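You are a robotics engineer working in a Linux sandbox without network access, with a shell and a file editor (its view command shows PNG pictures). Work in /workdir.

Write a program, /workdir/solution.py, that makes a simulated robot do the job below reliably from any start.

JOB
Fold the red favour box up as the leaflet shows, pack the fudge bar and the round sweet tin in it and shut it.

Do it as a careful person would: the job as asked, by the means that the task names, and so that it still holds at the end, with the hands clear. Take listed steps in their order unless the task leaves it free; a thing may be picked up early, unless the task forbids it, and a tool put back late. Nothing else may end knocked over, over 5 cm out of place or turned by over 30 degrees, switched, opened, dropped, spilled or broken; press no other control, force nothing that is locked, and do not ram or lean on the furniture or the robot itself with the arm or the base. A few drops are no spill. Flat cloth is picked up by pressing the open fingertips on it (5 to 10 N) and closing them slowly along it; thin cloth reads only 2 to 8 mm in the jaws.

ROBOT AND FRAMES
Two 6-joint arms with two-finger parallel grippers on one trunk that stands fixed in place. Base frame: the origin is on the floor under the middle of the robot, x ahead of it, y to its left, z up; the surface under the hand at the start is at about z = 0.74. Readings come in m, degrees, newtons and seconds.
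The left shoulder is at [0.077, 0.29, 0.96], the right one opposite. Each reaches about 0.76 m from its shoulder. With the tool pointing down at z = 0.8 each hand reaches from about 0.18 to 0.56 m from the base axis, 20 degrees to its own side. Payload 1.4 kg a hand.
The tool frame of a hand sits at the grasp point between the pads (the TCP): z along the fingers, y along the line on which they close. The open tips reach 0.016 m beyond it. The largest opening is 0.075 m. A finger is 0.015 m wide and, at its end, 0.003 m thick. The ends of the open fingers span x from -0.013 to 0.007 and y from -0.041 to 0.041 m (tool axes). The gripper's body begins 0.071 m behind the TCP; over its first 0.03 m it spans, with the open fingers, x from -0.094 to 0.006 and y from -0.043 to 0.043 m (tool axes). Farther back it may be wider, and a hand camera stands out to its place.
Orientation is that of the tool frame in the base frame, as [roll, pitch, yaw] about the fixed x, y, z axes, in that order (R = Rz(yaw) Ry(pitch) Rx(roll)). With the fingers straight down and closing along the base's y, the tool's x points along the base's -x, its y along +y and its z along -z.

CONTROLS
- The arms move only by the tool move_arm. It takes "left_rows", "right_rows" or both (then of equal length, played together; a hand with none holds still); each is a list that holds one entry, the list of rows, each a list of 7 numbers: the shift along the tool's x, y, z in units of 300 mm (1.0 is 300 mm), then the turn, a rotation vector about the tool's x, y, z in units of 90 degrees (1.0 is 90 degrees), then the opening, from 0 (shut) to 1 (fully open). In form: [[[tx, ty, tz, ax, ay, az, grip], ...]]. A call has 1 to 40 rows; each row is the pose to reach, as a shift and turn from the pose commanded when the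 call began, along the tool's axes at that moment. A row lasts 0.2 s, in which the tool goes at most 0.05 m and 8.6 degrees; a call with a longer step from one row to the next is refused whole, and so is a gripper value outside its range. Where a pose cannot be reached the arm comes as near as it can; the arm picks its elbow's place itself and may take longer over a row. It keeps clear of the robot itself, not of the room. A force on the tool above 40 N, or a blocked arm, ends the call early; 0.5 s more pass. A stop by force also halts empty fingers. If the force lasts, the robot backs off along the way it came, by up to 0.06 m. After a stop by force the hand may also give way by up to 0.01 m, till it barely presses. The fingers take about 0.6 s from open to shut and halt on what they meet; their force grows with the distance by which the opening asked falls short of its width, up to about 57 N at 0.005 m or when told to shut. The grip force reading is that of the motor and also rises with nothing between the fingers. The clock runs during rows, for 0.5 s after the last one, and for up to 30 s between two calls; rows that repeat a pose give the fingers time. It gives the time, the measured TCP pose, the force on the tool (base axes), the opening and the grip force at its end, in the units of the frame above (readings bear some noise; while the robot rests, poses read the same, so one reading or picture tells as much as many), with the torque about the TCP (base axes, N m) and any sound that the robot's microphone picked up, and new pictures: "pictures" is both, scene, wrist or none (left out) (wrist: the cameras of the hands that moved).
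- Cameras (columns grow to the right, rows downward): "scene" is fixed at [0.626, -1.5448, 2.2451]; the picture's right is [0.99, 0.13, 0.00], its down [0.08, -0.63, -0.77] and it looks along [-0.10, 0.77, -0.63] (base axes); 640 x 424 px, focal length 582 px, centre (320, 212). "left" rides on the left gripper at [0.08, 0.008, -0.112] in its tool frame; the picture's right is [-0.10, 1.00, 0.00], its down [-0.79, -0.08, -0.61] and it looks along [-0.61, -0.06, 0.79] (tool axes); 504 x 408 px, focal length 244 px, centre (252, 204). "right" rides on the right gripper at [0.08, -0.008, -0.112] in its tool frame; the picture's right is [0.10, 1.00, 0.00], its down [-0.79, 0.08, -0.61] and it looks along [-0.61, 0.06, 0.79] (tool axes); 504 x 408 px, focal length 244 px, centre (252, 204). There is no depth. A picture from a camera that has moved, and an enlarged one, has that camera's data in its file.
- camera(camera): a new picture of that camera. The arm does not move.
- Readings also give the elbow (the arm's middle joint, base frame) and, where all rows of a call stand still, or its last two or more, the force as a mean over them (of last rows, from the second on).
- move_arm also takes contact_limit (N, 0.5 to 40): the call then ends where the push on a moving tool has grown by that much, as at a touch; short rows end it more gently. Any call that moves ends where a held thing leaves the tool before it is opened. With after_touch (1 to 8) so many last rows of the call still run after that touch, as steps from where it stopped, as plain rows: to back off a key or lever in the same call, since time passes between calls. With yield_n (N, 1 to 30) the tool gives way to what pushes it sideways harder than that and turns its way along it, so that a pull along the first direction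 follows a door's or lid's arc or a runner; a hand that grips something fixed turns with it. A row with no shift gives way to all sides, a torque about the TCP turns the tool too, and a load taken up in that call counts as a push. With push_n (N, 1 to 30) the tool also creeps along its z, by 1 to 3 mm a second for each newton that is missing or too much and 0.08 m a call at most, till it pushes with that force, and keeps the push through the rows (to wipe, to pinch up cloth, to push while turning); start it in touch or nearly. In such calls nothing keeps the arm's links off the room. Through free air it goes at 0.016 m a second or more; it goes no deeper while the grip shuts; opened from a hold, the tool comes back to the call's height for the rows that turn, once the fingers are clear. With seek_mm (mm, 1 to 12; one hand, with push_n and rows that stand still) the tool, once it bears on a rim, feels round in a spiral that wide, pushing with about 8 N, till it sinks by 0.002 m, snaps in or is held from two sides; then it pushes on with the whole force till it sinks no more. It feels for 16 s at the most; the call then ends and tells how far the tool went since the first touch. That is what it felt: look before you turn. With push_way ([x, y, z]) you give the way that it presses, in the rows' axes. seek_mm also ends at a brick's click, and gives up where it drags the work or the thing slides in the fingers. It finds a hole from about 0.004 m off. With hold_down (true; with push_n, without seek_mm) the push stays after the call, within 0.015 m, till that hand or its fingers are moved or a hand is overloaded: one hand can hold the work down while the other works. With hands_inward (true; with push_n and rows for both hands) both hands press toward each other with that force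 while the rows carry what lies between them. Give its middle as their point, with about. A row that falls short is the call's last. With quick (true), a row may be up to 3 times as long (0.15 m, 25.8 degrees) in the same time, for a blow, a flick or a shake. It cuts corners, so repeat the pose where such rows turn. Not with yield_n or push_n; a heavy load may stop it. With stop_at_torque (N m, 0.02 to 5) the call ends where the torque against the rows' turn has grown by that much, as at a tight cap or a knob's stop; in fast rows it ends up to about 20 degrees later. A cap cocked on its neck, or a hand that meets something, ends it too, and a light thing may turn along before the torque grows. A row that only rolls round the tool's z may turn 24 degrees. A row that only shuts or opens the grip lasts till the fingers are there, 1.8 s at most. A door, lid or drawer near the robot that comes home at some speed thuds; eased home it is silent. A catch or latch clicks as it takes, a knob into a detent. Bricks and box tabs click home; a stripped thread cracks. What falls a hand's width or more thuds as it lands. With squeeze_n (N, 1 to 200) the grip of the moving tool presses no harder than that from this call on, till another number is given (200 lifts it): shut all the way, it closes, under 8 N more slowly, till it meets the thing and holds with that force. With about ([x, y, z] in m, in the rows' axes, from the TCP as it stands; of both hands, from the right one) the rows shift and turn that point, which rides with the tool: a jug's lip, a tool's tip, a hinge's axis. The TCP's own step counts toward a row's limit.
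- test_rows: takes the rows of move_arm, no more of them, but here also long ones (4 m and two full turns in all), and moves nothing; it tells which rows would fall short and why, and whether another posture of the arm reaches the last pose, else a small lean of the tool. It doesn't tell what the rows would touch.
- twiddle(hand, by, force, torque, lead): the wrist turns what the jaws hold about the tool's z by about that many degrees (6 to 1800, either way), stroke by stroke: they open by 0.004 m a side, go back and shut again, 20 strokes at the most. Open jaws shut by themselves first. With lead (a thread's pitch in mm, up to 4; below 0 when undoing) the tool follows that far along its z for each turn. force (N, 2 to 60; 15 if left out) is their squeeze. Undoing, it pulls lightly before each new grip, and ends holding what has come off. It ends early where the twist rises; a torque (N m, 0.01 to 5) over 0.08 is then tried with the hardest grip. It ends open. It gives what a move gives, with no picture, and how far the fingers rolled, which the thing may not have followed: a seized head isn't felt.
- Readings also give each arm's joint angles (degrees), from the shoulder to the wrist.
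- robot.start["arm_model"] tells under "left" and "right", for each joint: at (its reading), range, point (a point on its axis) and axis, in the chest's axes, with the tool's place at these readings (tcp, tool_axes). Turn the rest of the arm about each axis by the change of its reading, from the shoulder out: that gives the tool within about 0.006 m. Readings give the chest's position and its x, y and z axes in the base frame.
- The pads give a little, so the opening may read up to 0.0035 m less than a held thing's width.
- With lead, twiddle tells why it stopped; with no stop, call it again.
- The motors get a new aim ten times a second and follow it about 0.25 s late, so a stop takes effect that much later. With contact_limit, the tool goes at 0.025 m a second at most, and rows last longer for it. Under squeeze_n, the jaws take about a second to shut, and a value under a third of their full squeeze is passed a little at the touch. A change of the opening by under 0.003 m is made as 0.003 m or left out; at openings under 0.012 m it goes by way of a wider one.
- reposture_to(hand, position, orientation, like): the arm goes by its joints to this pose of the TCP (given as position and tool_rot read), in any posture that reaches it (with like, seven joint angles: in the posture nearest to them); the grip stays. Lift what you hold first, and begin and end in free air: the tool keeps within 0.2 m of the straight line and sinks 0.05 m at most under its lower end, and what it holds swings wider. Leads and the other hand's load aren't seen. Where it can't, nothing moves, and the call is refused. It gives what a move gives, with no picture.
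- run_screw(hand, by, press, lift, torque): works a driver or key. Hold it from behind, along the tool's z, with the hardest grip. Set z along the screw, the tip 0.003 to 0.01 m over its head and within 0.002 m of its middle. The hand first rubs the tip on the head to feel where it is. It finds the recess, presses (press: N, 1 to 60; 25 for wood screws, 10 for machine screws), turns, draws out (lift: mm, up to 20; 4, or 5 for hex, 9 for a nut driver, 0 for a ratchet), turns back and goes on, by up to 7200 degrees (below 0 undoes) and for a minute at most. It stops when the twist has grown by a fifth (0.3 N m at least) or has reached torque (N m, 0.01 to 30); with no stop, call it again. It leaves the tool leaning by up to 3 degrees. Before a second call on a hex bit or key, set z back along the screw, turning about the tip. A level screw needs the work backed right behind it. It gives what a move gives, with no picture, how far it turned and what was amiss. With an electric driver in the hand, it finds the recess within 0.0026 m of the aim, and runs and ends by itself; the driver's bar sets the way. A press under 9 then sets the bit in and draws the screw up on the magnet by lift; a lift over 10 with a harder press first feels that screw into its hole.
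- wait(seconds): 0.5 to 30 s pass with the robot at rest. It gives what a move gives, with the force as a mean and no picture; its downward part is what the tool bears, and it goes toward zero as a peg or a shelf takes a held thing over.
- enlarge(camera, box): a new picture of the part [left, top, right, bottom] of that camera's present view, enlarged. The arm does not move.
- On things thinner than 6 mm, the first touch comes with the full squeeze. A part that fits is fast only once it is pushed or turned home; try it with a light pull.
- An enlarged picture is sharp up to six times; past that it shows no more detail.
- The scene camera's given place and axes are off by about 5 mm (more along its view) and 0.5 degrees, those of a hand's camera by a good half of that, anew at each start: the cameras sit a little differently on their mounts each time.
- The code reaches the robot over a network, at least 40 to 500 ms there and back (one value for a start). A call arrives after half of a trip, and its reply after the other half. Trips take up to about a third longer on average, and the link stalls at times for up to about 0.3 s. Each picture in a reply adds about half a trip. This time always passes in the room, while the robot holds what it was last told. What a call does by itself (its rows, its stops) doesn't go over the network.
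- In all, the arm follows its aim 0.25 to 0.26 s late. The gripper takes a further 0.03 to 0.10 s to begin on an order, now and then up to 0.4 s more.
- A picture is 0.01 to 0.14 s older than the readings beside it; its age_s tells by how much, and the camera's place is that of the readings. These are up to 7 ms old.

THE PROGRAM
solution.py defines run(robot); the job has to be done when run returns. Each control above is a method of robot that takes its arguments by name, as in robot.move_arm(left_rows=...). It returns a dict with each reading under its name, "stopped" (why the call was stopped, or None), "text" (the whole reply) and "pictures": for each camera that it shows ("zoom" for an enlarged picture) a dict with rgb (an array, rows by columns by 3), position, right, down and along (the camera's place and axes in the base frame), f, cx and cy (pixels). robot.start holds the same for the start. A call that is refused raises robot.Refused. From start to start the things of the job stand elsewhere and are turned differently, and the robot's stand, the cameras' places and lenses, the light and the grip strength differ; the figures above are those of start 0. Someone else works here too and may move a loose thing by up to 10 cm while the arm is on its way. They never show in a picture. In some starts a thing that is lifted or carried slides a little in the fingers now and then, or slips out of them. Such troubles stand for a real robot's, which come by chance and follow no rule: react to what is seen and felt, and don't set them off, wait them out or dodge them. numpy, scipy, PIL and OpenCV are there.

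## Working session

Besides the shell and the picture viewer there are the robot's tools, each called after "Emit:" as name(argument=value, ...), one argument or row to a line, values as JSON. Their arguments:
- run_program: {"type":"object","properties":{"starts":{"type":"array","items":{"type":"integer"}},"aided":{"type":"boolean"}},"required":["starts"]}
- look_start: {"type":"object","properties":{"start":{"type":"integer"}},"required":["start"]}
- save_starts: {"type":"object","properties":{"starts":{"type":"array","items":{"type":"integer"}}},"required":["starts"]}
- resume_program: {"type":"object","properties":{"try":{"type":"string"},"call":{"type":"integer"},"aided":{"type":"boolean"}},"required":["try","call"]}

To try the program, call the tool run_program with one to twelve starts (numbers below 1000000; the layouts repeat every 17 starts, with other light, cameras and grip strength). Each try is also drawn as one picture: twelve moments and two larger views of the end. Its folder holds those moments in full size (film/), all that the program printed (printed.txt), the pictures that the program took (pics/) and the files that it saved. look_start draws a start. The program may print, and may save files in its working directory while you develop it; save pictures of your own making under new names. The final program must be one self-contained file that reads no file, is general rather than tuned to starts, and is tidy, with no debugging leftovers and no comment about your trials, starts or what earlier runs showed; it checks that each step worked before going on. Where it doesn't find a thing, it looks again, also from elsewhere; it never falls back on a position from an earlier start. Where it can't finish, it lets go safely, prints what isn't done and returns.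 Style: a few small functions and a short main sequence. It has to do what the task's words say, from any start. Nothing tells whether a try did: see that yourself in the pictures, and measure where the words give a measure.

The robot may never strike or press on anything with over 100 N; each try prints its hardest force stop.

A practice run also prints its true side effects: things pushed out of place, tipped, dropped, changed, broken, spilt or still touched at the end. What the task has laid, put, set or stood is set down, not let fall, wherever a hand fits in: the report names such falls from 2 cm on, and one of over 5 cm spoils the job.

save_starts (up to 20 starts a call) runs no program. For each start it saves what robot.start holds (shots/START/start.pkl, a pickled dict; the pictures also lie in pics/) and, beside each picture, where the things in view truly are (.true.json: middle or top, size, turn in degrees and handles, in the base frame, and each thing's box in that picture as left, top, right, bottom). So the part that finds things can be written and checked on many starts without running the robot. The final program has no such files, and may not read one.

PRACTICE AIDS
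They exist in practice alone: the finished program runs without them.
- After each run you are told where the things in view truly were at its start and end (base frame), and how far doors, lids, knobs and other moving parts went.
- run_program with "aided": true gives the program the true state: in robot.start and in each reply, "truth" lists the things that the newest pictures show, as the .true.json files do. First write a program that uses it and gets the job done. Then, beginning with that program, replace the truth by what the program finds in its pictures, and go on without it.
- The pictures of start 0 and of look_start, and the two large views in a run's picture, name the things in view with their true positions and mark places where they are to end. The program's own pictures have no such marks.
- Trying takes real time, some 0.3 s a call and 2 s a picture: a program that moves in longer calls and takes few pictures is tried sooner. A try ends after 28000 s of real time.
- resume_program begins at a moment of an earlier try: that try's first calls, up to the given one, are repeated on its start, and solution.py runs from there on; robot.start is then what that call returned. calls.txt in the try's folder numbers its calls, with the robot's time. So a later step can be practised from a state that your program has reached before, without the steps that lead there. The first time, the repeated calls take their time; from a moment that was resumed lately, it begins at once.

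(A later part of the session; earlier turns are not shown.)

```bash
cd /workdir/dev; cat exp.py
```

```text
def see(arm,keep=False):
    t=arm.rig.tracker;shot=arm.shoot();t.reset(JITTER,JITTER_SPREAD,0)
    t.state,t.doubt,due,ok=t.fit(shot,t.state);save(overlay(t,shot,t.state,due,ok),'z' if keep else 'o')
    print(DEV['n'],'see',arm.hand[0],ok.sum(),due.sum(),(t.state[:2]*1000),t.state[5].round(1),*[f"{abbr(c)}:{t.angle(c):.0f}" for c in CREASES if abs(t.angle(c))>1.4],'true',tstr(True))
def moved(rig,mm=5,deg=2,**ang):
    t=rig.tracker;t.reset([0,1,5],[mm/1000,mm/1000,deg])
    for i,c in enumerate(CREASES):
        if abbr(c) in ang: t.reset([6+i],8,tang(c) if ang[abbr(c)] is None else ang[abbr(c)])
def down(arm,place,yaw=0,tilt=(0,0)):
    out=unit((place-FOOT[arm.hand])*(1,1,0));side=np.cross(Z,out)
    return hand_at(place,-Z+out*np.tan(np.radians(tilt[0]))+side*np.tan(np.radians(tilt[1])),-out*cos(yaw)-side*sin(yaw))
def park(arm): arm.travel(down(arm,np.array([.3,.33 if arm.hand=='left' else -.25,1.0])))
def st_cal(rig):
    DEV.pop('off',0)
    t=rig.tracker;t.state[:2]=tbox()[:2,3];t.state[5]=turn_of(tbox())[2]
    for a in rig.arms: a.synchronise()
    park(rig.left)
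    for a,views in((rig.right,[((.36,.04,.9),0,(35,0)),((.3,.05,.87),55,(25,10)),((.4,.05,.87),-55,(25,-10))]),(rig.left,[((.38,.2,.92),0,(25,0)),((.36,.15,.87),70,(0,25)),((.38,.28,.87),-70,(0,-25))])):
        for p,yaw,tilt in views: a.travel(down(a,np.array(p),yaw,tilt));see(a)
        if a is rig.right: park(a)
def sync(rig):
    t=rig.tracker;off=DEV.setdefault('off',t.state[:2]-tbox()[:2,3]);t.state[:2]=tbox()[:2,3]+off;t.state[5]=turn_of(tbox())[2];t.state[ANGLES]=[tang(c) for c in CREASES]
def look(arm,keep=False):
    rig=arm.rig;t=rig.tracker;shot=arm.shoot();sync(rig)
    if keep: save(shot.rgb)
def pinch(a,c,x,lean,cs,cycles):
    rig=a.rig;pt=lambda w:(.004,cs*w/2,TIP)
    def P(roll,w): return rig.hinge(c)@pose((x,-.005,CARD/2),roll*X)@hand_at((0,0,0),(-cs*sin(lean),0,-cos(lean)),cs*X,pt(w))
    a.travel(pose(.05*Z)@P(-1.6,JAWS));look(a)
    for k in range(cycles):
        a.move([pose(.006*Z)@P(-1.6,JAWS)],pace=.035);a.trim()
        a.move([P(-1.6,JAWS)]*2,force=[0*Z,-22*Z],point=pt(.06))
        w=apply(inv(PANELS[c].hinge),PANELS[c].outline)[:,1].max()+.004
        a.move([P(-1.6,w)],force=-22*Z,point=pt(.06),jaws=w-.02,squeeze_n=14);w=a.width;show(a,'squeezed',pt(w))
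        a.move([P(r,w) for r in(5,25,47)],force=-20*Z,point=pt(w));show(a,'rolled',pt(a.width))
        a.move([P(47,JAWS)]*2,force=[-8*Z,0*Z],point=pt(JAWS),jaws=JAWS,squeeze_n=200)
    a.move([pose(.05*Z)@P(20,JAWS)],pace=.035);show(a,'pinched');sync(rig)
def bend(a,c,angles,start,**kw):
    H=a.rig.hinge(c);G=inv(H@pose(turn=start*X))@a.goal
    a.move([H@pose(turn=k*X)@G for k in angles],**kw)
def tip(rig,p,u,cam): return rig.box@hand_at(np.array(p)/1000,-np.array(u,float),cam)
def hold(b,T,n=22): b.travel(pose(.04*Z)@T,jaws=0);b.move([T,T],force=[0*Z,-n*Z]);show(b,'hold')
def off(b,by=.05*Z): b.move([b.tool,pose(by)@b.tool])
def carry(a,x,y,yaw):
    rig=a.rig;sync(rig);G=pose((x,y,TABLE+CARD/2),yaw*Z);a.move([G@inv(rig.box)@a.goal],force=-2*Z,pace=.015);show(a,'carried');sync(rig)
def settle(a,c):
    """The held wall lies between the pads: move the box to match; returns the wall's angle."""
    rig=a.rig;t=rig.tracker;H=rig.hinge(c);T=inv(H)@a.tool;n=T[:3,1]*np.sign(T[1,1])
    B=H@pose((T[0,3],(T[:3,3]-T[0,3]*X)@n/n[1],0),np.degrees(np.arctan2(-n[0],n[1]))*Z)@pose(-T[0,3]*X)@inv(H)@rig.box
    t.state[:2]=B[:2,3];t.state[5]=turn_of(B)[2];k=90+np.degrees(np.arcsin(n[2]));t.state[6+CREASES.index(c)]=k
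    a.preload=a.preload+a.aim-a.joints;a.aim=a.joints
    print('settle',(t.state[:2]-DEV['off'])*1000,t.state[5].round(1),round(k),tstr(1));return k
def st_front(rig):
    a=rig.left;sync(rig);c='front wall'
    pinch(a,c,-.06,15,1,2)
    G=lambda k,r=.028:rig.hinge(c)@pose(turn=(k-90)*X)@hand_at((-.06,0,r),(-sin(15),0,-cos(15)),X)
    out=rig.hinge(c)[:3,1];a.move([pose(.028*out+.04*Z)@G(75,.014),pose(.028*out)@G(75,.014)])
    a.move([pose(.03*out)@G(75,.014),G(75,.028),G(75,.028)],jaws=[.045,0,0],pace=.008);show(a,'closed')
    k=settle(a,c)
    bend(a,c,[90,115,143],k,force=[-3*Z,-5*Z,-12*Z]);rig.call('wait',seconds=3);show(a,'over');bend(a,c,[110,85],143);show(a,'back');settle(a,c)
    x,y=rig.box[:2,3];carry(a,.36,.235,-50)
    a.move([a.goal,pose(.09*Z)@a.goal],jaws=JAWS);look(a);show(a,'free')
def crease_length(c):
    l=apply(inv(PANELS[c].hinge),PANELS[c].outline);return np.ptp(l[abs(l[:,1])<1e-4,0])
def torque(rig,c,k): return 1.3*crease_length(c)*np.radians(np.clip(k-rig.tracker.angle(c)+5,0,26+k/3))
def touch(rig,panel,xy,angles,n=0,off=0):
    P=rig.panels(angles);T=P[panel];return Step(tips_at(apply(T,np.r_[xy,-1.4-off]/1000)),P,n*T[:3,2])
def free(rig,p,angles=None): return Step(tips_at(apply(rig.box,np.array(p)/1000)),rig.panels(angles))
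def plan(a,steps,tag=''):
    P,c=a.plan(steps);print('plan',tag,a.hand[0],*[f'{i}:'+''.join(f'{n}{v:.0f}' for n,v in zip('jch',r) if v>3) for i,r in enumerate(c) if r.max()>3]);return P
def go(a,steps,P,i=0,j=None,pace=.012,**kw): a.move(P[i:j],force=[s.force for s in steps[i:j]],jaws=[s.jaws for s in steps[i:j]],pace=pace,**kw)
LEVEL=np.array([spin(Z,side)@spin(Y,180+tilt) for side in range(0,360,10) for tilt in range(-48,49,6)])
def press(b,xy,n,states,away=None,jaws=0):
    rig=b.rig;p=apply(rig.box,np.r_[xy,1.4]/1000);A=LEVEL if jaws else ATTITUDES
    if away: A=A[A[:,:3,2]@rig.box[:3,:3]@unit(np.array(away,float))<-cos(14)]
    P=tips_at(p,A);c=np.array([b.strain(Step(P,rig.panels(s),-8*Z,jaws))[1].sum(0) for s in states]);i=c.sum(0).argmin();T=P[i];print('press',b.hand[0],c[:,i].round(),-T[:3,2]@rig.box[:3,:3],T[:3,0]@rig.box[:3,:3])
    b.travel(pose(.02*Z)@T@pose(-.02*Z),jaws=jaws);b.move([T,T],force=[0*Z,-n*Z]);show(b,'hold')
def off(b): T=b.tool;b.move([T,pose(.02*Z)@T@pose(-.02*Z)])
def view(rig,eye=(-.1,.7,.35),**k): zoom(rig,(0,.03,.06),.22,eye)
def st_lift(rig):
    pinch(rig.left,'left lid wing',.08,25,-1,1)
def fork(place,normal,panels,n=0,jaws=JAWS,deep=0):
    d=ATTITUDES[:,:3,1]@normal
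    return Step(tips_at(place,ATTITUDES[SIDE*d>.8])@pose(SIDE*jaws/2*Y+deep*Z),panels,n*normal,jaws,False if deep else None)
def clamp(rig,panel,xy,angles,force=NO_FORCE,jaws=0,held=True,back=0):
    P=rig.panels(angles);return Step(P[panel]@tips_at(np.r_[xy,0]/1000,closing_along(SIDE*Z))@pose(-back*Z),P,force,jaws,held)
def dirs(rig,P): print((-P[:,:3,2]@rig.box[:3,:3]*10).T.round().astype(int))
def st_back(rig):
    a,b=rig.left,rig.right;c='back wall';w='left lid wing';B=rig.box
    press(b,(82,-40),25,[{c:k} for k in range(80,126,15)])
    S=[fork(apply(B,np.array(p)/1000),Z,rig.panels({w:v})) for p,v in(((-175,215,35),18),((-165,215,6),18),((-135,216,4),40))]
    for x,y,k,l in((-125,218,5,1),(-97,220,10,4),(-97,222,22,10),(-97,225,36,16),(-97,228,52,20),(-97,230,66,22)):
        P=rig.panels({c:k,'lid':l,w:35});S.append(fork(apply(P['lid'],np.array((x,y,-1.4))/1000),P['lid'][:3,2],P,torque(rig,c,k)/.16,JAWS,.02))
    F=lambda k:B[:3,:3]@(0,-sin(k),cos(k))*torque(rig,c,k)/.065;G=hand_at((-.08,.233,0),(cos(30),-sin(30),0),-Y)
    for k,l,f,j in((70,20,0*Z,0),(95,0,F(95),0),(110,-2,F(110),0),(120,-2,F(120),0),(90,0,0*Z,0),(80,0,0*Z,JAWS)):
        P=rig.panels({c:k,'lid':l,w:0});S.append(Step((P['lid']@G)[None],P,f,j,False))
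    P=plan(a,S);a.travel(P[0]);look(a);go(a,S,P,1,2);a.trim()
    for i,j in((2,5),(5,9),(9,10),(10,13)): go(a,S,P,i,j);show(a,j)
    rig.call('wait',seconds=3);b.shoot();show(a);go(a,S,P,13,15);a.move([P[-1]@pose(-.09*Z)]);look(a);off(b);show(a);park(b)
def st_w3(rig): sync(rig);park(rig.left);cheat(rig,fw=79)
def st_over(rig):
    a,b=rig.left,rig.right;c='back wall';B=rig.box
    press(b,(203,0),25,[{c:k} for k in range(70,150,15)],jaws=.055);k0=rig.tracker.angle(c)
    S=[touch(rig,c,(-88,124),{},0,15)]
    for k in np.linspace(k0,146,6):
        y=124-10*(k-k0)/(146-k0);n=torque(rig,c,k)/(y-66.5)*1000;s=touch(rig,c,(-88,y),{c:k},n);S.append(s._replace(force=s.force-.55*n*s.panels[c][:3,1]))
    S+=[touch(rig,c,(-88,118),{c:110},0,3),touch(rig,c,(-88,122),{c:80},0,10)]
    P=plan(a,S,c);dirs(rig,P);a.travel(P[0],jaws=0)
    for i,j in((1,4),(4,7),(7,9)): go(a,S,P,i,j);j==7 and (b.shoot(),view(rig));show(a,j)
    look(b);off(b);park(a);park(b)
def sweep(a,c,xy,k1,back=True,panel=None):
    rig=a.rig;k0=rig.tracker.angle(c);r=apply(inv(PANELS[c].hinge),np.r_[xy,0]/1000)[1]
    S=[touch(rig,c,xy,{},0,15)]+[touch(rig,c,xy,{c:k},torque(rig,c,k)/r) for k in np.linspace(k0,k1,2+int((k1-k0)/22))]
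    rest=.62*(k1-22);S+=[touch(rig,c,xy,{c:(k1+rest)/2},0,3),touch(rig,c,xy,{c:rest},0,10)]
    P=plan(a,S,c);a.travel(P[0],jaws=0);go(a,S,P,1,-2,.02);show(a,'swept');LOCAL(rig) and view(rig,(0,-.25,.75));go(a,S,P,-2,None,.02);look(a);show(a)
def st_ears(rig):
    for side,s,a in(('left',-1,rig.left),('right',1,rig.right)):
        b=rig.other(a);press(b,(-s*25,0),25,[{}],(-s*.5,-.1,.8))
        for end,e in(('back',1),('front',-1)): sweep(a,f'{side} {end} ear',(s*155,e*(102 if e>0 else 92)),145)
        off(b);park(a);park(b)
SIDE=-1
BOX=(.38,.23,-90)
def cheat(rig,**ang):
    s=rig.robot;s.d.joint('floor').qpos[:]=np.r_[BOX[:2],TABLE+CARD/2,cos(BOX[2]/2),0,0,sin(BOX[2]/2)]
    for c,i in zip(CREASES,s.ci):
        if abbr(c) in ang: s.d.qpos[i]=np.radians(ang[abbr(c)]);s.m.qpos_spring[i]=np.radians(ang[abbr(c)]-5)
    rig.call('wait',seconds=.5);sync(rig)
def st_w(rig): sync(rig);park(rig.left);cheat(rig,fw=78,bw=78,llw=10)
def leaning(rig,away,tol=14): return ATTITUDES[ATTITUDES[:,:3,2]@rig.box[:3,:3]@unit(np.array(away,float))<-cos(tol)]
def chain(side,o,t,i): return {f'{side} outer wall':o,f'{side} wall top':t,f'{side} inner wall':i,**({f'{side} {e} ear':90 for e in('front','back')} if o>70 else {})}
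def finger(place,other,jaws,tol,panels,force,sg):
    A=closing_along(sg*other) if tol==0 else ATTITUDES[sg*ATTITUDES[:,:3,1]@other>cos(tol)]
    return Step(tips_at(place,A)@pose(sg*jaws/2*Y),panels,force,jaws,False if tol==0 else None)
def either(a,make,tag):
    S=min((make(sg) for sg in(1,-1)),key=lambda S:a.plan(S)[1].sum());return S,plan(a,S,tag)
def hold_front(b,x,away):
    rig=b.rig;c='front wall';P=rig.panels();H=P[c]@PANELS[c].hinge
    A=np.concatenate([H@tips_at((x,.03,0),closing_along(g*Z)) for g in(1,-1)])
    A=A[A[:,:3,2]@H[:3,:3]@(sin(away),cos(away),0)<-cos(9)]
    cost=b.strain(Step(A,P,-10*Z,0,True))[1].sum(0);T=A[cost.argmin()];print('hold',b.hand[0],cost.min().round(),(T[:3,0]@rig.box[:3,:3]).round(1))
    b.travel(pose(.055*H[:3,1])@T,jaws=.045);b.move([T,T],jaws=[.045,0]);show(b,'closed');k=settle(b,c)
def let_go(b): T=b.tool;b.move([T,T,pose(.06*Z)@T],jaws=[0,.04,.04])
def raise_side(a,side,s):
    rig=a.rig;b=rig.other(a);hold_front(b,s*.055,s*20);sync(rig);B=rig.box;n=f'{side} inner wall';G=b.goal;E=B@pose(-s*.108*X)
    S=[free(rig,(s*x,0,z),k and chain(side,*k)) for x,z,k in((268,14,None),(192,14,(30,4,3)),(188,40,(34,8,7)))]
    S+=[touch(rig,n,(s*x,0),chain(side,*k),f,off) for x,k,f,off in((200,(42,6,5),1,0),(203,(60,7,6),1.5,0),(205,(78,8,7),2,0),(205,(96,10,8),2.5,0),(205,(70,3,2),0,0),(205,(42,0,0),0,8))]
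    P=plan(a,S,side);a.travel(P[0],jaws=0);b.move([pose(.002*Z)@E@spin(Y,-s*15)@inv(E)@G]);show(b,'tilted')
    go(a,S,P,1,2);b.move([G,G],force=[0*Z,-15*Z]);go(a,S,P,2,7);b.shoot();show(a,'raised');go(a,S,P,7,9,.02);let_go(b);look(b);show(a)
def bars(b,side,s):
    rig=b.rig;sync(rig);B=rig.box;A=B@hand_at((0,0,0),(-s*sin(30),0,-cos(30)),-s*X,(-.019,0,-.002));A[:3,3]-=B[:3,3]
    def spot(end,e,k): return apply(inv(B)@rig.panels({f'{end} wall':k})[f'{side} {end} ear'],(s*.153,e*.121,0))
    k0=rig.tracker.angle('back wall');P=[];W=[];F=[]
    for k,up,f in[(k0,.015,0)]+[(k,0,.1*(k-k0)) for k in np.linspace(k0,90,5)]+[(92,0,20)]:
        p=spot('back',1,k);w=min(.07,p[1]-spot('front',-1,k)[1]-.004);P.append(pose(apply(B,p-(w/2+.002)*Y+up*Z))@A);W.append(w);F.append(-f*Z)
    print('bars',[b.strain(Step(T[None],rig.panels(),0*Z,w,False))[1].T.round()[0] for T,w in zip(P[:1],W)])
    b.travel(P[0],jaws=W[0]);b.trim()
    for i,j in((1,4),(4,7)): b.move(P[i:j],force=F[i:j],jaws=W[i:j],pace=.008);b.shoot();show(b,'bars');zoom(rig,(s*.1,0,.06),.1,(s*.1,-.2,.07))
    look(b)
def roll_side(a,side,s):
    rig=a.rig;b=rig.other(a);sync(rig);B=rig.box;out=s*B[:3,0];n=f'{side} inner wall'
    def make(sg):
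        S=[]
        for x,k,off,jaws,tol,f in((220,None,12,0,70,(0,0)),(218,(58,8,7),0,0.02,60,(-1,0)),(217,(78,18,15),0,.06,45,(-2,-1)),(217,(92,32,28),0,.07,30,(-2,-2)),(217,(92,47,43),0,.06,20,(-3,-3)),(218,(92,62,56),0,.05,0,(-2,-5))):
            P=rig.panels(k and chain(side,*k));S.append(finger(apply(P[n],np.array((s*x,0,-1.4-off))/1000),out,jaws,tol,P,f[0]*out+f[1]*Z,sg))
        for x,z,jaws,k,f in((76,34,.038,(72,66),-5),(82,26,.028,(80,73),-5),(100,24,.01,(90,90),-5)):
            S.append(finger(apply(B,np.array((s*x,0,z))/1000),out,jaws,0,rig.panels(chain(side,90,*k)),f*Z,sg))
        return S
    S,P=either(a,make,side);dirs(rig,P);a.travel(P[0],jaws=0)
    for i,j in((1,4),(4,5),(5,6),(6,7),(7,8),(8,9)):
        go(a,S,P,i,j)
        if LOCAL(rig): j>5 and zoom(rig,(s*.1,0,.04),.08,(-s*.05,-.2,.07))
        else: save(a.shoot().rgb,'z' if j>5 else 'o')
        show(a,j)
    a.move([P[-1]]*3,force=-6*Z,jaws=0);a.shoot();show(a,'nipped');zoom(rig,(s*.1,0,.04),.08,(-s*.05,-.2,.07))
    a.move([P[-1],pose(.06*Z)@P[-1]@pose(-.01*Z)],jaws=.04);look(a,not LOCAL(rig));show(a,'free')
def st_rr(rig): raise_side(rig.right,'right',1)
def st_bars(rig): bars(rig.left,'left',-1)
def st_sr(rig): roll_side(rig.right,'right',1);off(rig.left);look(rig.left)
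def st_rl(rig): park(rig.left);raise_side(rig.left,'left',-1)
def st_sl(rig): press(rig.right,(20,0),22,[{}],(.5,-.1,.8));roll_side(rig.left,'left',-1);off(rig.right);look(rig.right)
def st_redo(rig):
    a=rig.left;sync(rig);a.move([pose(-.1*rig.box[:3,0])@a.goal]);look(rig.right);show(a)
def st_toB(rig):
    b=rig.left;hold_front(b,.0,10);carry(b,*BOX);let_go(b);look(b);park(b)
def st_w2(rig):
    global BOX
    sync(rig);park(rig.left);o=BOX;BOX=(.36,.245,-52);cheat(rig,fw=79,bw=72,llw=10);BOX=o
```

```bash
cd /workdir/dev; cat harness.py go.py sim.py last.sh base.py dbg.py
```

```text
# ================= dev harness
import builtins,pickle,base64,zlib,traceback,time
from PIL import Image
np.set_printoptions(precision=1,suppress=True,linewidth=200)
_log=open('log.txt','w');DEV=dict(n=0,T={},k=0,shots=[])
def print(*a): builtins.print(*a,file=_log,flush=True)
def LOCAL(rig): return type(rig.robot).__name__=='Sim'
def abbr(n): return ''.join(w[0] for w in n.split())
_call=Rig.call
def _logged(rig,control,**kw):
    r=_call(rig,control,**kw);DEV['n']+=1;DEV['rig']=rig
    for x in r.get('truth',[]): DEV['T'][x['name'].replace('red favour box ','')]=dict(x,n=DEV['n'])
    for l in r.get('text','').split('\n'):
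        if l and not l.startswith(('clock','left_','right_','chest')) and not any(k in l for k in('joints allow','as was asked','its own','taken','stops so far')): print('  NOTE',DEV['n'],l[:200])
    if r.get('stopped') and LOCAL(rig): print('  STOP',r['stopped'])
    return r
Rig.call=_logged
def tbox():
    b=DEV['T']['red favour box'];return pose(b['centre'],b['yaw']*Z)
def tang(c): return DEV['T'].get(c,{}).get('now',0)
def tstr(every=False):
    if 'red favour box' not in DEV['T']: return ''
    b=DEV['T']['red favour box'];old=DEV.setdefault('old',{});o=f"[{b['centre'][0]*1000:.0f} {b['centre'][1]*1000:.0f} {b['centre'][2]*1000-741.4:.0f} {b['yaw']:.0f} {b.get('tilt')}]"
    for c in CREASES:
        if abs(tang(c)-(0 if every else old.get(c,0)))>1.4: o+=f" {abbr(c)}:{tang(c):.0f}";old[c]=tang(c)
    return o
def show(arm,tag='',pt=(0,0,TIP)):
    rig=arm.rig;B=inv(rig.box);t=''
    if LOCAL(rig): t=' '.join(f"{a}/{abbr(b) if b!='table' else 'T'}={f:.0f}" for (a,b),f in rig.robot.touch.items() if f>.3);rig.robot.touch.clear()
    I=lambda v:' '.join(str(int(round(x))) for x in v)
    print(DEV['n'],tag,arm.hand[0],'tip',I(apply(B@arm.tool,pt)*1000),'err',I((apply(B@arm.tool,pt)-apply(B@arm.goal,pt))*1000),'F',I(B[:3,:3]@rig.readings[arm.hand+'_ft_force']),f"w{arm.width*1000:.1f}/{rig.readings[arm.hand+'_grip_force']:.0f}",tstr(),t)
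def save(im,name=None):
    DEV['k']+=1;Image.fromarray(im).save(f"{name or 'z'}{DEV['k']}.png")
def zoom(rig,at=(0,0,.05),half=.16,eye=(.5,-.3,.35)):
    P=apply(rig.box,at)
    if LOCAL(rig): return save(rig.robot.view(apply(rig.box,np.add(at,eye)),P,150*norm(eye)/half))
    p=DEV['scene'];d=P-p['position'];z=d@p['along'];u=p['cx']+p['f']*(d@p['right'])/z;v=p['cy']+p['f']*(d@p['down'])/z;w=p['f']*half/z
    save(rig.call('enlarge',camera='scene',box=[int(max(0,u-w*1.3)),int(max(0,v-w)),int(min(640,u+w*1.3)),int(min(424,v+w))])['pictures']['zoom']['rgb'])
def overlay(t,shot,x,due,ok):
    im=shot.rgb.copy()
    for q,o in zip(project(shot,t.edges(shot,x)[0])[due],ok[due]): cv2.circle(im,tuple(q.round().astype(int).tolist()),1,(0,255,0) if o else (0,0,255),-1)
    return im
_shoot=Arm.shoot
def _kept(arm):
    s=_shoot(arm);t=arm.rig.tracker
    pickle.dump(dict(shot=tuple(s._replace(rgb=cv2.imencode('.png',s.rgb)[1])),state=t.state,doubt=t.doubt,mounts=t.mounts,T=DEV['T'],n=DEV['n']),open(f"shot{DEV['n']:03d}.pkl",'wb'));return s
Arm.shoot=_kept
def mark(rig,name):
    st=dict(dev={k:v for k,v in DEV.items() if k!='rig'},tracker=rig.tracker.__dict__,arms=[{k:v for k,v in a.__dict__.items() if k!='rig'} for a in rig.arms],
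            rig={k:v for k,v in rig.__dict__.items() if k not in('robot','readings','left','right','arms','tracker')},readings={k:v for k,v in rig.readings.items() if k not in('pictures','truth','arm_model')})
    pickle.dump(st,open(f'mark_{name}.pkl','wb'));print('MARK',name,DEV['n'],f"t={rig.readings['clock']:.0f}",tstr(True))
    if LOCAL(rig): pickle.dump(rig.robot,open(f'sim_{name}.pkl','wb'))
def restore(robot,st):
    rig=Rig.__new__(Rig);rig.__dict__.update(st['rig']);rig.robot=robot;rig.readings=st['readings'];rig.tracker=Tracker.__new__(Tracker);rig.tracker.__dict__.update(st['tracker']);DEV.update(st['dev']);DEV['k']=0
    rig.left,rig.right=rig.arms=Arm.__new__(Arm),Arm.__new__(Arm)
    for a,d in zip(rig.arms,st['arms']): a.__dict__.update(d);a.rig=rig
    return rig
def run(robot):
    if RESUME: rig=restore(robot,pickle.loads(zlib.decompress(base64.b64decode(RESUME))))
    else:
        rig=Rig(robot);DEV['scene']={k:v for k,v in robot.start['pictures']['scene'].items() if k!='rgb'}
        for x in robot.start.get('truth',[]): DEV['T'][x['name'].replace('red favour box ','')]=x
    try:
        for name in TODO: globals()['st_'+name](rig);mark(rig,name)
    except Exception: print(traceback.format_exc(-3)[-600:]);show(rig.left);show(rig.right);zoom(rig)
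_follow=Arm.follow
def _checked(arm,rows,**o):
    q=np.array([r[0] for r in rows]);m=np.minimum(q-LOWEST,HIGHEST-q).min(0)
    if m.min()<0: print('  LIMIT',arm.hand,m)
    return _follow(arm,rows,**o)
Arm.follow=_checked
"""go.py real|local START stage,stage [from=mark[@rundir]] [k=v sim options]"""
import sys,os,glob,zlib,base64,pickle,re,time
os.environ['OPENBLAS_NUM_THREADS']='1'
sys.path.insert(0,'/workdir/dev')
mode,start,todo=sys.argv[1],int(sys.argv[2]),sys.argv[3].split(',');opt=dict(a.split('=',1) for a in sys.argv[4:])
frm=opt.pop('from',None);cols=int(opt.pop('cols',4));exp=opt.pop('exp','exp.py');quiet=opt.pop('q',0);wd=opt.pop('wd',f'/tmp/loc{start}');res=''
if frm:
    if mode=='local': f=f'{wd}/mark_{frm}.pkl'
    else: f=sorted(glob.glob(f"/workdir/runs/{frm.split('@')[1] if '@' in frm else ''}*_start{start}/mark_{frm.split('@')[0]}.pkl"))[-1]
    res=base64.b64encode(zlib.compress(open(f,'rb').read())).decode()
    if mode=='real': print('resume try',f.split('/')[-2],'call',pickle.load(open(f,'rb'))['dev']['n'])
src=''.join(open(f).read() for f in sorted(glob.glob('/workdir/dev/src/*.py')))+open('/workdir/dev/harness.py').read()+open('/workdir/dev/'+exp).read()+f'\nTODO={todo!r}\nRESUME={res!r}\n'+opt.pop('set','')+'\n'
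if mode=='real': open('/workdir/solution.py','w').write(src);sys.exit()
import sim,util
os.makedirs(wd,exist_ok=True);os.chdir(wd)
for f in glob.glob('*.png'): os.remove(f)
open('prog.py','w').write(src);t0=time.time()
robot=pickle.load(open(f'sim_{frm}.pkl','rb')) if frm else sim.Sim(start,**{k:eval(v) for k,v in opt.items()})
G={};exec(compile(src,wd+'/prog.py','exec'),G);G['run'](robot)
if not quiet:
    print(open('log.txt').read(),f'real {time.time()-t0:.0f}s')
    f=sorted(glob.glob('z*.png'),key=lambda s:int(re.findall(r'\d+',s)[0]))
    if f: util.montage(f,cols,'/workdir/pics/z.png')
"""Local MuJoCo stand-in for the robot API (dev only)."""
import mujoco,pickle,json,sys,copy
from scipy.spatial import ConvexHull
from PIL import Image
exec(open('/workdir/dev/src/a_geom.py').read())
import util
LINKS=[(T[:3,3],a) for T,a in zip(LINK_SHIFTS,LINK_AXES)]
KP=np.array([400,400,400,22,15,15.]);KD=np.array([25,25,18,1.2,.7,.3]);DEAD=np.array([.05,.25,.2,.5,.55,.5])
def S(v): return ' '.join(f'{x:.6g}' for x in np.ravel(v))
def quat(T): return S(np.roll(Rotation.from_matrix(T[:3,:3]).as_quat(),1))
def prism(o,t=CARD/2): return np.r_[o+t*Z,o-t*Z]
def boxv(c,h): return np.array([np.add(c,np.multiply(h,(a,b,d))) for a in(-1,1) for b in(-1,1) for d in(-1,1)])
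def cyl(a,b,r,n=10):
    a,b=np.array(a,float),np.array(b,float);u=unit(np.cross(b-a,[.3,.5,.8]));v=unit(np.cross(b-a,u))
    return np.array([p+r*(u*cos(t)+v*sin(t)) for p in(a,b) for t in np.arange(n)*360/n])
SECT=[(16,-5,4.7,0,2.2),(13,-7.5,6.1,0,2.5),(-71,-75,7,1.5,17.5),(-10,-24,5.5,2,5.4),(-43,-62,6,2.5,19),(-71,-62,6,3,20),(-43,-62,5,3,18),(-52,-94,5,3,20),(-71,-94,5,3,20)]
def fing(i,j,sd): return np.array([(x,sd*y,z) for z,x0,x1,y0,y1 in SECT[i:j+1] for x in(x0,x1) for y in(y0,y1)])/1000
RED=(200,55,45);DARK=(60,58,56)
class Refused(Exception): pass
class Sim:
    Refused=Refused
    def __init__(s,n,box=None,K=1.3,yld=30,mu=.7,mucard=.4,rho=.6,seed=None,err=1):
        rng=s.rng=np.random.default_rng(n if seed is None else seed);st=util.start(n%17);tr=util.truth(n%17);s.yld=np.radians(yld)
        b=tr['red favour box'];box=box or (*b['centre'][:2],b['yaw'])
        s.vis=[];A=[];s.sc=st['pictures']['scene']
        def mesh(body,v,col,name=None,cls='hand',draw=True):
            k=len(A);A.append(f'<mesh name="m{k}" vertex="{S(v)}"/>')
            if draw: s.vis.append((body,v,col))
            return f'<geom name="{name or body}#{k}" type="mesh" mesh="m{k}" class="{cls}"/>'
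        def bx(body,c,h,col,cls,name=None,draw=True):
            A.append('')
            if draw: s.vis.append((body,boxv(c,h),col))
            return f'<geom name="{name or body}#{len(A)-1}" type="box" pos="{S(c)}" size="{S(h)}" class="{cls}"/>'
        def cap(body,a,b,r,col,name):
            A.append('');s.vis.append((body,cyl(a,b,r),col));return f'<geom name="{name}#{len(A)-1}" type="capsule" fromto="{S([a,b])}" size="{r}" class="hand"/>'
        def panel(nm):
            p=PANELS[nm];o=p.outline;g=''
            if nm=='floor':
                s.vis.append((nm,prism(o),RED));g=bx(nm,(0,0,0),(.099,.0665,.0014),RED,'card',draw=False)
                for sd in(1,-1):
                    g+=bx(nm,(sd*.106,0,0),(.0022,.0665,.0014),RED,'card',draw=False)
                    for y,h in((0,.02),(.058,.0085),(-.058,.0085)): g+=bx(nm,(sd*.1014,y,0),(.0024,h,.0014),RED,'card',draw=False)
                head=f'<body name="floor" pos="{box[0]} {box[1]} {TABLE+CARD/2}" quat="{quat(pose(turn=box[2]*Z))}"><freejoint name="floor"/>'
            else:
                if len(o)==4:
                    s.vis.append((nm,prism(o),RED));h=np.ptp(o,axis=0)/2+CARD/2*Z
                    if 'inner' in nm:h[1]=.0615
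                    g=bx(nm,(o.max(0)+o.min(0))/2,h,RED,'card',draw=False)
                else: g=mesh(nm,prism(o),RED,cls='card')
                if 'inner' in nm:
                    for y in(.0348,-.0348): g+=bx(nm,(np.sign(o[0,0])*.245,y,0),(.0015,.0135,.0012),(220,200,190),'card')
                l=apply(inv(p.hinge),o);k=K*np.ptp(l[abs(l[:,1])<1e-4,0])
                head=f'<body name="{nm}"><joint name="{nm}" pos="{S(p.hinge[:3,3])}" axis="{S(p.hinge[:3,0])}" stiffness="{k}" damping="{k*.03}" frictionloss="{k*.085}" solimpfriction=".999 .9999 .001" solreffriction=".004 1" armature="4e-5" range="{-6 if "ear" in nm else -2} 171"/>'
            return head+g+''.join(panel(c) for c in PANELS if PANELS[c].parent==nm)+'</body>'
        s.off={};s.shift={};s.mount={};s.tmount={};arms='';act=''
        for h in FOOT:
            s.off[h]=np.r_[rng.normal(0,.15,3),rng.normal(0,1.8,3)]*err;s.shift[h]=np.r_[np.radians(s.off[h][3])*.24,0,0]+rng.normal(0,.002,3)*err
            T=pose(st[h+'_position'],Rotation.from_euler('xyz',st[h+'_tool_rot'],degrees=True).as_rotvec(degrees=True));p=st['pictures'][h]
            s.mount[h]=inv(T)@pose(p['position'],Rotation.from_matrix(np.stack([p['right'],p['down'],p['along']],1)).as_rotvec(degrees=True))
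            s.tmount[h]=s.mount[h]@pose(rng.normal(0,.0025,3)*err,rng.normal(0,.2,3)*err)
            a='';H=h[0].upper()
            for i,(sh,ax) in enumerate(LINKS):
                nm=f'{h}{i}';a+=f'<body name="{nm}" gravcomp="1" pos="{S(FOOT[h]+s.shift[h] if i==0 else sh)}"><inertial pos="{S(CENTRES[i])}" mass="{max(.2,MASSES[i])}" diaginertia=".002 .002 .002"/><joint name="{nm}" axis="{S(ax)}" damping="{KD[i]}" armature=".01" frictionloss="{np.radians(DEAD[i])*KP[i]*rng.uniform(.8,1.25)}" solimpfriction=".999 .9999 .001" solreffriction=".004 1"/>'
                act+=f'<position name="{nm}" joint="{nm}" kp="{KP[i]}"/>'
                if i==1:a+=cap(nm,(0,0,.05),(0,0,.264),.035,(225,225,225),H+'upper')
                if i==2:a+=cap(nm,(-.06,0,.04),(-.06,0,.245),.032,(225,225,225),H+'fore')
                if i==3:a+=cap(nm,(-.045,0,.01),(-.06,0,.074),.03,DARK,H+'wrist')
                if i==4:a+=cap(nm,(0,0,-.01),(0,0,.06),.03,DARK,H+'motor')
            a+=f'<body name="{h}" gravcomp="1" pos="{S(-WRIST)}">'+bx(h,(-.044,0,-.086),(.05,.043,.015),DARK,'hand',H+'rails')+bx(h,(.04,0,-.116),(.045,.012,.005),DARK,'hand',H+'bracket',False)
            a+=mesh(h,apply(s.mount[h],boxv((0,0,-.012),(.021,.021,.012)))*(1,1,1)-s.mount[h][1,3]*Y,DARK,H+'camera')
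            for sd in(1,-1):
                nm=f'{h}f{sd}';a+=f'<body name="{nm}" gravcomp="1"><inertial pos="0 0 -.05" mass=".07" diaginertia="1e-4 1e-4 1e-4"/><joint name="{nm}" type="slide" axis="0 {sd} 0" range="0 .0375" damping="40" armature="1"/>'+''.join(mesh(nm,fing(i,j,sd),DARK,H+f'f{sd:+d}'[:2]+t) for i,j,t in((0,2,''),(3,5,'mid'),(6,8,'top')))+'</body>'
            arms+=a+'</body>'*7;act+=f'<position name="{h}g" joint="{h}f1" kp="45600" forcerange="-114 114"/>'
        f,t=tr['fudge bar'],tr['round sweet tin'];mid=(np.array(f['centre'])+t['centre'])/2;d=np.subtract(f['centre'],t['centre'])
        items=f'<body name="board" pos="{S(mid[:2])} .7445" euler="0 0 {np.degrees(np.arctan2(d[1],d[0]))}"><freejoint/>'+bx('board',(0,0,0),(.11,.07,.0045),(225,190,130),'item')+'</body>'
        items+=f'<body name="fudge" pos="{S(f["centre"][:2])} .7585" euler="0 0 {f["yaw"]}"><freejoint name="fudge"/>'+bx('fudge',(0,0,0),(.045,.022,.0095),(205,220,235),'item')+'</body>'
        items+=f'<body name="tin" pos="{S(t["centre"][:2])} .759"><freejoint name="tin"/>'+mesh('tin',cyl((0,0,-.01),(0,0,.01),.027,20),(30,30,70),cls='item')+'</body>'
        blank=panel('floor');xml=f'''<mujoco><option timestep=".002" integrator="implicitfast" cone="elliptic" impratio="30" tolerance="1e-7"/>
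<default><geom solref=".005 1" solimp=".98 .999 .0005"/><default class="card"><geom density="{rho/CARD}" friction="{mucard}"/></default><default class="item"><geom density="800" friction=".5"/></default><default class="hand"><geom density="1" friction="{mu}" contype="2" conaffinity="1"/></default></default>
<asset>{''.join(A)}</asset><worldbody><geom name="table#" type="plane" pos="0 0 {TABLE}" size="2 2 1" friction=".4"/>{bx('world',(-.03,0,.88),(.16,.47,.04),(30,30,30),'item','beam')}{blank}{arms}{items}</worldbody>
<equality><joint joint1="leftf1" joint2="leftf-1" solref=".004 1" solimp=".99 .999 .001"/><joint joint1="rightf1" joint2="rightf-1" solref=".004 1" solimp=".99 .999 .001"/></equality><actuator>{act}</actuator></mujoco>'''
        m=s.m=mujoco.MjModel.from_xml_string(xml);d=s.d=mujoco.MjData(m)
        s.ci=np.array([m.joint(c).qposadr[0] for c in CREASES]);s.qi={h:np.array([m.joint(f'{h}{i}').qposadr[0] for i in range(6)]) for h in FOOT};s.ai={h:m.actuator(h+'0').id for h in FOOT}
        s.cmd={};s.q={};s.g={h:JAWS for h in FOOT};s.gnow=dict(s.g);s.touch={};s.hook=None
        for h in FOOT:
            s.cmd[h]=pose(st[h+'_position'],Rotation.from_euler('xyz',st[h+'_tool_rot'],degrees=True).as_rotvec(degrees=True));s.q[h]=joints_for(h,s.cmd[h])
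            d.qpos[s.qi[h]]=d.ctrl[s.ai[h]:s.ai[h]+6]=np.radians(s.q[h]+s.off[h])
            for sd in(1,-1): d.joint(f'{h}f{sd}').qpos=JAWS/2
        s.faces=[]
        for body,v,col in s.vis:
            Hh=ConvexHull(v);E=np.unique(Hh.equations.round(5),axis=0)
            for e in E:
                P=v[abs(v@e[:3]+e[3])<3e-5]
                if len(P)<3: continue
                u=unit(P[0]-P.mean(0));P=P[np.argsort(np.arctan2((P-P.mean(0))@np.cross(e[:3],u),(P-P.mean(0))@u))];c=col
                if col==RED and abs(e[2])<.5:
                    mid=P.mean(0)*(1,1,0)+e[:3]*.001
                    if not any(((mid-o.outline)*np.cross(np.roll(o.outline,-1,0)-o.outline,Z)).sum(1).max()<0 for o in PANELS.values()): c=(105,75,55)
                if body=='tin' and e[2]>.5:c=(235,235,235)
                s.faces.append((m.body(body).id,P,e[:3],np.array(c)))
        s.step(.1);s.start=s.reply();s.start['pictures']={c:s.picture(c) for c in('scene','left','right')}
    def step(s,dt,to={}):
        m,d=s.m,s.d;n=max(1,round(dt/.01));q0={h:s.q[h].copy() for h in FOOT}
        for k in range(n):
            for h in FOOT:
                if h in to: s.q[h]=q0[h]+(to[h]-q0[h])*(k+1)/n
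                a=s.ai[h];d.ctrl[a:a+6]+=(np.radians(s.q[h]+s.off[h])-d.ctrl[a:a+6])*.09
                s.gnow[h]+=np.clip(s.g[h]-s.gnow[h],-.00125,.00125);d.ctrl[a+6]=s.gnow[h]/2-(.003 if s.gnow[h]==0 else 0)
            mujoco.mj_step(m,d,5)
            m.qpos_spring[s.ci]=np.clip(m.qpos_spring[s.ci],.62*(d.qpos[s.ci]-s.yld),d.qpos[s.ci]+1.1*s.yld)
            if k%10==9:
                for key,f in s.contacts().items(): s.touch[key]=max(s.touch.get(key,0),norm(f))
        if s.hook: s.hook(s)
    def contacts(s):
        m,d=s.m,s.d;o={};f=np.zeros(6)
        for i in np.nonzero((m.geom_contype[d.contact.geom]==2).any(1))[0]:
            c=d.contact[i];mujoco.mj_contactForce(m,d,i,f);a,b=[m.geom(g).name.split('#')[0] for g in c.geom];sg=1
            if m.geom_contype[c.geom[0]]!=2:a,b,sg=b,a,-1
            o[a,b]=o.get((a,b),0)+sg*f[:3]@c.frame.reshape(3,3)
        return o
    def body(s,n):
        b=s.d.body(n);T=pose(b.xpos);T[:3,:3]=b.xmat.reshape(3,3);return T
    def links(s,h): return link_poses(h,np.degrees(s.d.qpos[s.qi[h]])-s.off[h])
    def wrench(s,h): return np.r_[-sum([f for (a,b),f in s.contacts().items() if a[0]==h[0].upper()],np.zeros(3)),0,0,0]
    def reply(s,stopped=None,text=''):
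        r=dict(stopped=stopped,text=text,clock=s.d.time)
        for h in FOOT:
            T=s.links(h)[-1];w=s.wrench(h)
            r.update({h+'_position':T[:3,3].round(4).tolist(),h+'_tool_rot':Rotation.from_matrix(T[:3,:3]).as_euler('xyz',degrees=True).round(1).tolist(),h+'_ft_force':w[:3].tolist(),h+'_torque':w[3:].tolist(),
                      h+'_gripper_width':round(2*float(s.d.joint(h+'f1').qpos[0]),4),h+'_grip_force':round(abs(s.d.actuator_force[s.ai[h]+6])/2,1)})
        r['truth']=[dict(name='red favour box '+c,now=float(np.degrees(s.d.qpos[i]))) for c,i in zip(CREASES,s.ci)]
        for b,n in(('floor','red favour box'),('fudge','fudge bar'),('tin','round sweet tin')):
            B=s.body(b);r['truth'].append(dict(name=n,centre=B[:3,3].tolist(),yaw=np.degrees(np.arctan2(B[1,0],B[0,0])),tilt=round(np.degrees(np.arccos(min(1,B[2,2]))))))
        return r
    def move_arm(s,left_rows=None,right_rows=None,squeeze_n=None,pictures=None):
        R={h:np.array(r[0]) for h,r in(('left',left_rows),('right',right_rows)) if r};C=dict(s.cmd);stopped=None;text=''
        for h,r in R.items():
            P=[np.eye(4)]+[pose(x[:3]*.3,x[3:6]*90) for x in r]
            if len(r)>40 or any(norm((a-b)[:3,3])>.05 or norm(turn_of(inv(a)@b))>8.6 for a,b in zip(P,P[1:])): raise Refused('step')
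            if squeeze_n: s.m.actuator_forcerange[s.ai[h]+6,0]=-2*min(57,squeeze_n)
        s.step(.1)
        for k in range(len(r)):
            to={}
            for h,r in R.items():
                T=C[h]@pose(r[k,:3]*.3,r[k,3:6]*90);to[h]=np.clip(joints_for(h,T),LOWEST-1,HIGHEST+1);s.cmd[h]=link_poses(h,to[h])[-1];s.g[h]=r[k,6]*JAWS
                if abs(s.cmd[h]-T).max()>.003: text='approached as far as the arm can'
            s.step(.2,to)
            for h in R:
                if norm(s.wrench(h)[:3])>40: stopped=f'force {s.wrench(h)[:3].round()}';s.cmd[h]=s.links(h)[-1];s.q[h]=joints_for(h,s.cmd[h])
            if stopped or text: break
        s.step(.5);return s.reply(stopped,text)
    def reposture_to(s,hand,position,orientation):
        s.cmd[hand]=pose(position,Rotation.from_euler('xyz',orientation,degrees=True).as_rotvec(degrees=True));q=joints_for(hand,s.cmd[hand])
        s.step(.1+abs(q-s.q[hand]).max()/60,{hand:q});s.step(.4);return s.reply()
    def wait(s,seconds): s.step(seconds);return s.reply()
    def camera(s,camera): s.step(.1);return dict(s.reply(),pictures={camera:s.picture(camera)})
    def enlarge(s,camera,box): return dict(s.reply(),pictures={'zoom':s.picture(camera,box)})
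    def picture(s,c,box=None):
        if c=='scene':
            p=s.sc;C=pose(p['position']);C[:3,:3]=np.stack([p['right'],p['down'],p['along']],1);Ct=C;f,W,H=p['f'],640,424
        else: C=s.links(c)[-1]@s.mount[c];Ct=s.body(c)@s.tmount[c];f,W,H=243.6,504,408
        cx,cy=W/2,H/2
        if box: k=W/(box[2]-box[0]);f*=k;cx=(cx-box[0])*k;cy=(cy-box[1])*k;H=round((box[3]-box[1])*k)
        return dict(rgb=s.render(Ct,f,cx,cy,W,H),position=C[:3,3],right=C[:3,0],down=C[:3,1],along=C[:3,2],f=f,cx=cx,cy=cy)
    def render(s,C,f,cx,cy,W,H,ss=2):
        f,cx,cy,W,H=f*ss,cx*ss,cy*ss,W*ss,H*ss;I=inv(C);u=((np.arange(W)+.5-cx)/f).astype(np.float32);v=((np.arange(H)+.5-cy)/f).astype(np.float32)
        im=np.empty((H,W,3),np.uint8);im[:]=(170,182,184);zb=np.zeros((H,W),np.float32);TT={};sun=I[:3,:3]@unit(np.array([-.3,-.4,1]))
        for b,P,n,col in s.faces:
            if b not in TT: TT[b]=I@s.body(b)
            T=TT[b];n=T[:3,:3]@n;P=P@T[:3,:3].T+T[:3,3];dd=n@P[0]
            if dd>-1e-6 or P[:,2].max()<.02: continue
            if P[:,2].min()<.02:
                Q=[]
                for a,c in zip(P,np.roll(P,-1,0)):
                    if a[2]>=.02:Q.append(a)
                    if (a[2]<.02)!=(c[2]<.02):Q.append(a+(c-a)*(.02-a[2])/(c[2]-a[2]))
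                P=np.array(Q)
            U=P[:,:2]/P[:,2:]*f+(cx-.5,cy-.5);lo=np.maximum(U.min(0),0).astype(int);hi=np.minimum(U.max(0)+2,(W,H)).astype(int)
            if (hi<=lo).any(): continue
            M=np.zeros((hi-lo)[::-1],np.uint8);cv2.fillConvexPoly(M,((U-lo)*16).round().astype(np.int32),1,shift=4)
            n32=(n/dd).astype(np.float32);w=np.minimum(n32[0]*u[None,lo[0]:hi[0]]+n32[1]*v[lo[1]:hi[1],None]+n32[2],np.float32(1/P[:,2].min()));z=zb[lo[1]:hi[1],lo[0]:hi[0]];M=(M>0)&(w>z);z[M]=w[M]
            im[lo[1]:hi[1],lo[0]:hi[0]][M]=col*(.7+.3*(n@sun))
        return cv2.resize(im,(W//ss,H//ss),interpolation=cv2.INTER_AREA)
    def view(s,eye,at,f=700,W=400,H=300):
        z=unit(np.subtract(at,eye));x=unit(np.cross(z,Z));C=pose(eye);C[:3,:3]=np.stack([x,np.cross(z,x),z],1);return s.render(C,f,W/2,H/2,W,H)
    def set_angles(s,a):
        for k,v in a.items():
            for c,i in zip(CREASES,s.ci):
                if k in c: s.d.qpos[i]=np.radians(v);s.m.qpos_spring[i]=np.radians(max(0,v-4))
        s.step(.3)
#!/bin/bash
# print last run's output and make a montage of its z*.png
d=$(ls -d /workdir/runs/* | sort -V | tail -1); echo $d
[ -z "$Q" ] && cut -c1-${W:-260} $d/log.txt
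cd /workdir/dev; python3 -c "
from util import *
import re
f=sorted(glob.glob('$d/z*.png'),key=lambda s:[int(x) for x in re.findall(r'\d+',os.path.basename(s))])
if f: montage(f,${1:-3},'/workdir/pics/z.png',${2:-1})
"
import os;os.environ['OPENBLAS_NUM_THREADS']='1'
import glob,util,pickle,sys
for _f in sorted(glob.glob('/workdir/dev/src/*.py')): exec(compile(open(_f).read(),_f,'exec'))
np.set_printoptions(precision=1,suppress=True,linewidth=200)
LAY=[(*b['centre'][:2],b['yaw']) for s in range(17) for b in [util.truth(s)['red favour box']]]
def boxpose(x,y,yaw): return pose((x,y,TABLE+CARD/2),yaw*Z)
def margin(hand,T,w=0):
    q=joints_for(hand,T);b=hull(link_poses(hand,q),w)
    return min((q-LOWEST).min(),(HIGHEST-q).min()),(norm(b-b.clip(*BEAM),axis=1)-BALL_RADIUS).min()
exec(open('/workdir/dev/exp.py').read())
_go=Rig.call
def _c(rig,control,**kw):
    s=rig.robot
    def hook(s):
        DEV['h']=DEV.get('h',0)+1
        if DEV['h']%EVERY==0:
            zoom(rig,AT,HALF,EYE);W=inv(s.body('floor'))
            print('   ',np.degrees(s.d.qpos[s.qi[HAND]]).round(),(apply(W@s.body(HAND),TIP*Z)*1000).round(),*[f"{abbr(c)}:{v:.0f}" for c,v in zip(CREASES,np.degrees(s.d.qpos[s.ci])) if abbr(c) in WATCH],*[f"{a}/{abbr(b)}={norm(f):.0f}" for (a,b),f in s.contacts().items() if a[0]==HAND[0].upper() and norm(f)>.3])
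    s.hook=hook if DEV['n']+1 in CALLS else None
    r=_go(rig,control,**kw);s.hook=None
    if DEV['n']>=max(CALLS): raise SystemExit
    return r
Rig.call=_c;EVERY=3;AT=(0,.05,.06);HALF=.2;EYE=(-.1,.7,.35);HAND='left';WATCH=[]
_run=run
def run(robot):
    try:_run(robot)
    except SystemExit: pass
```

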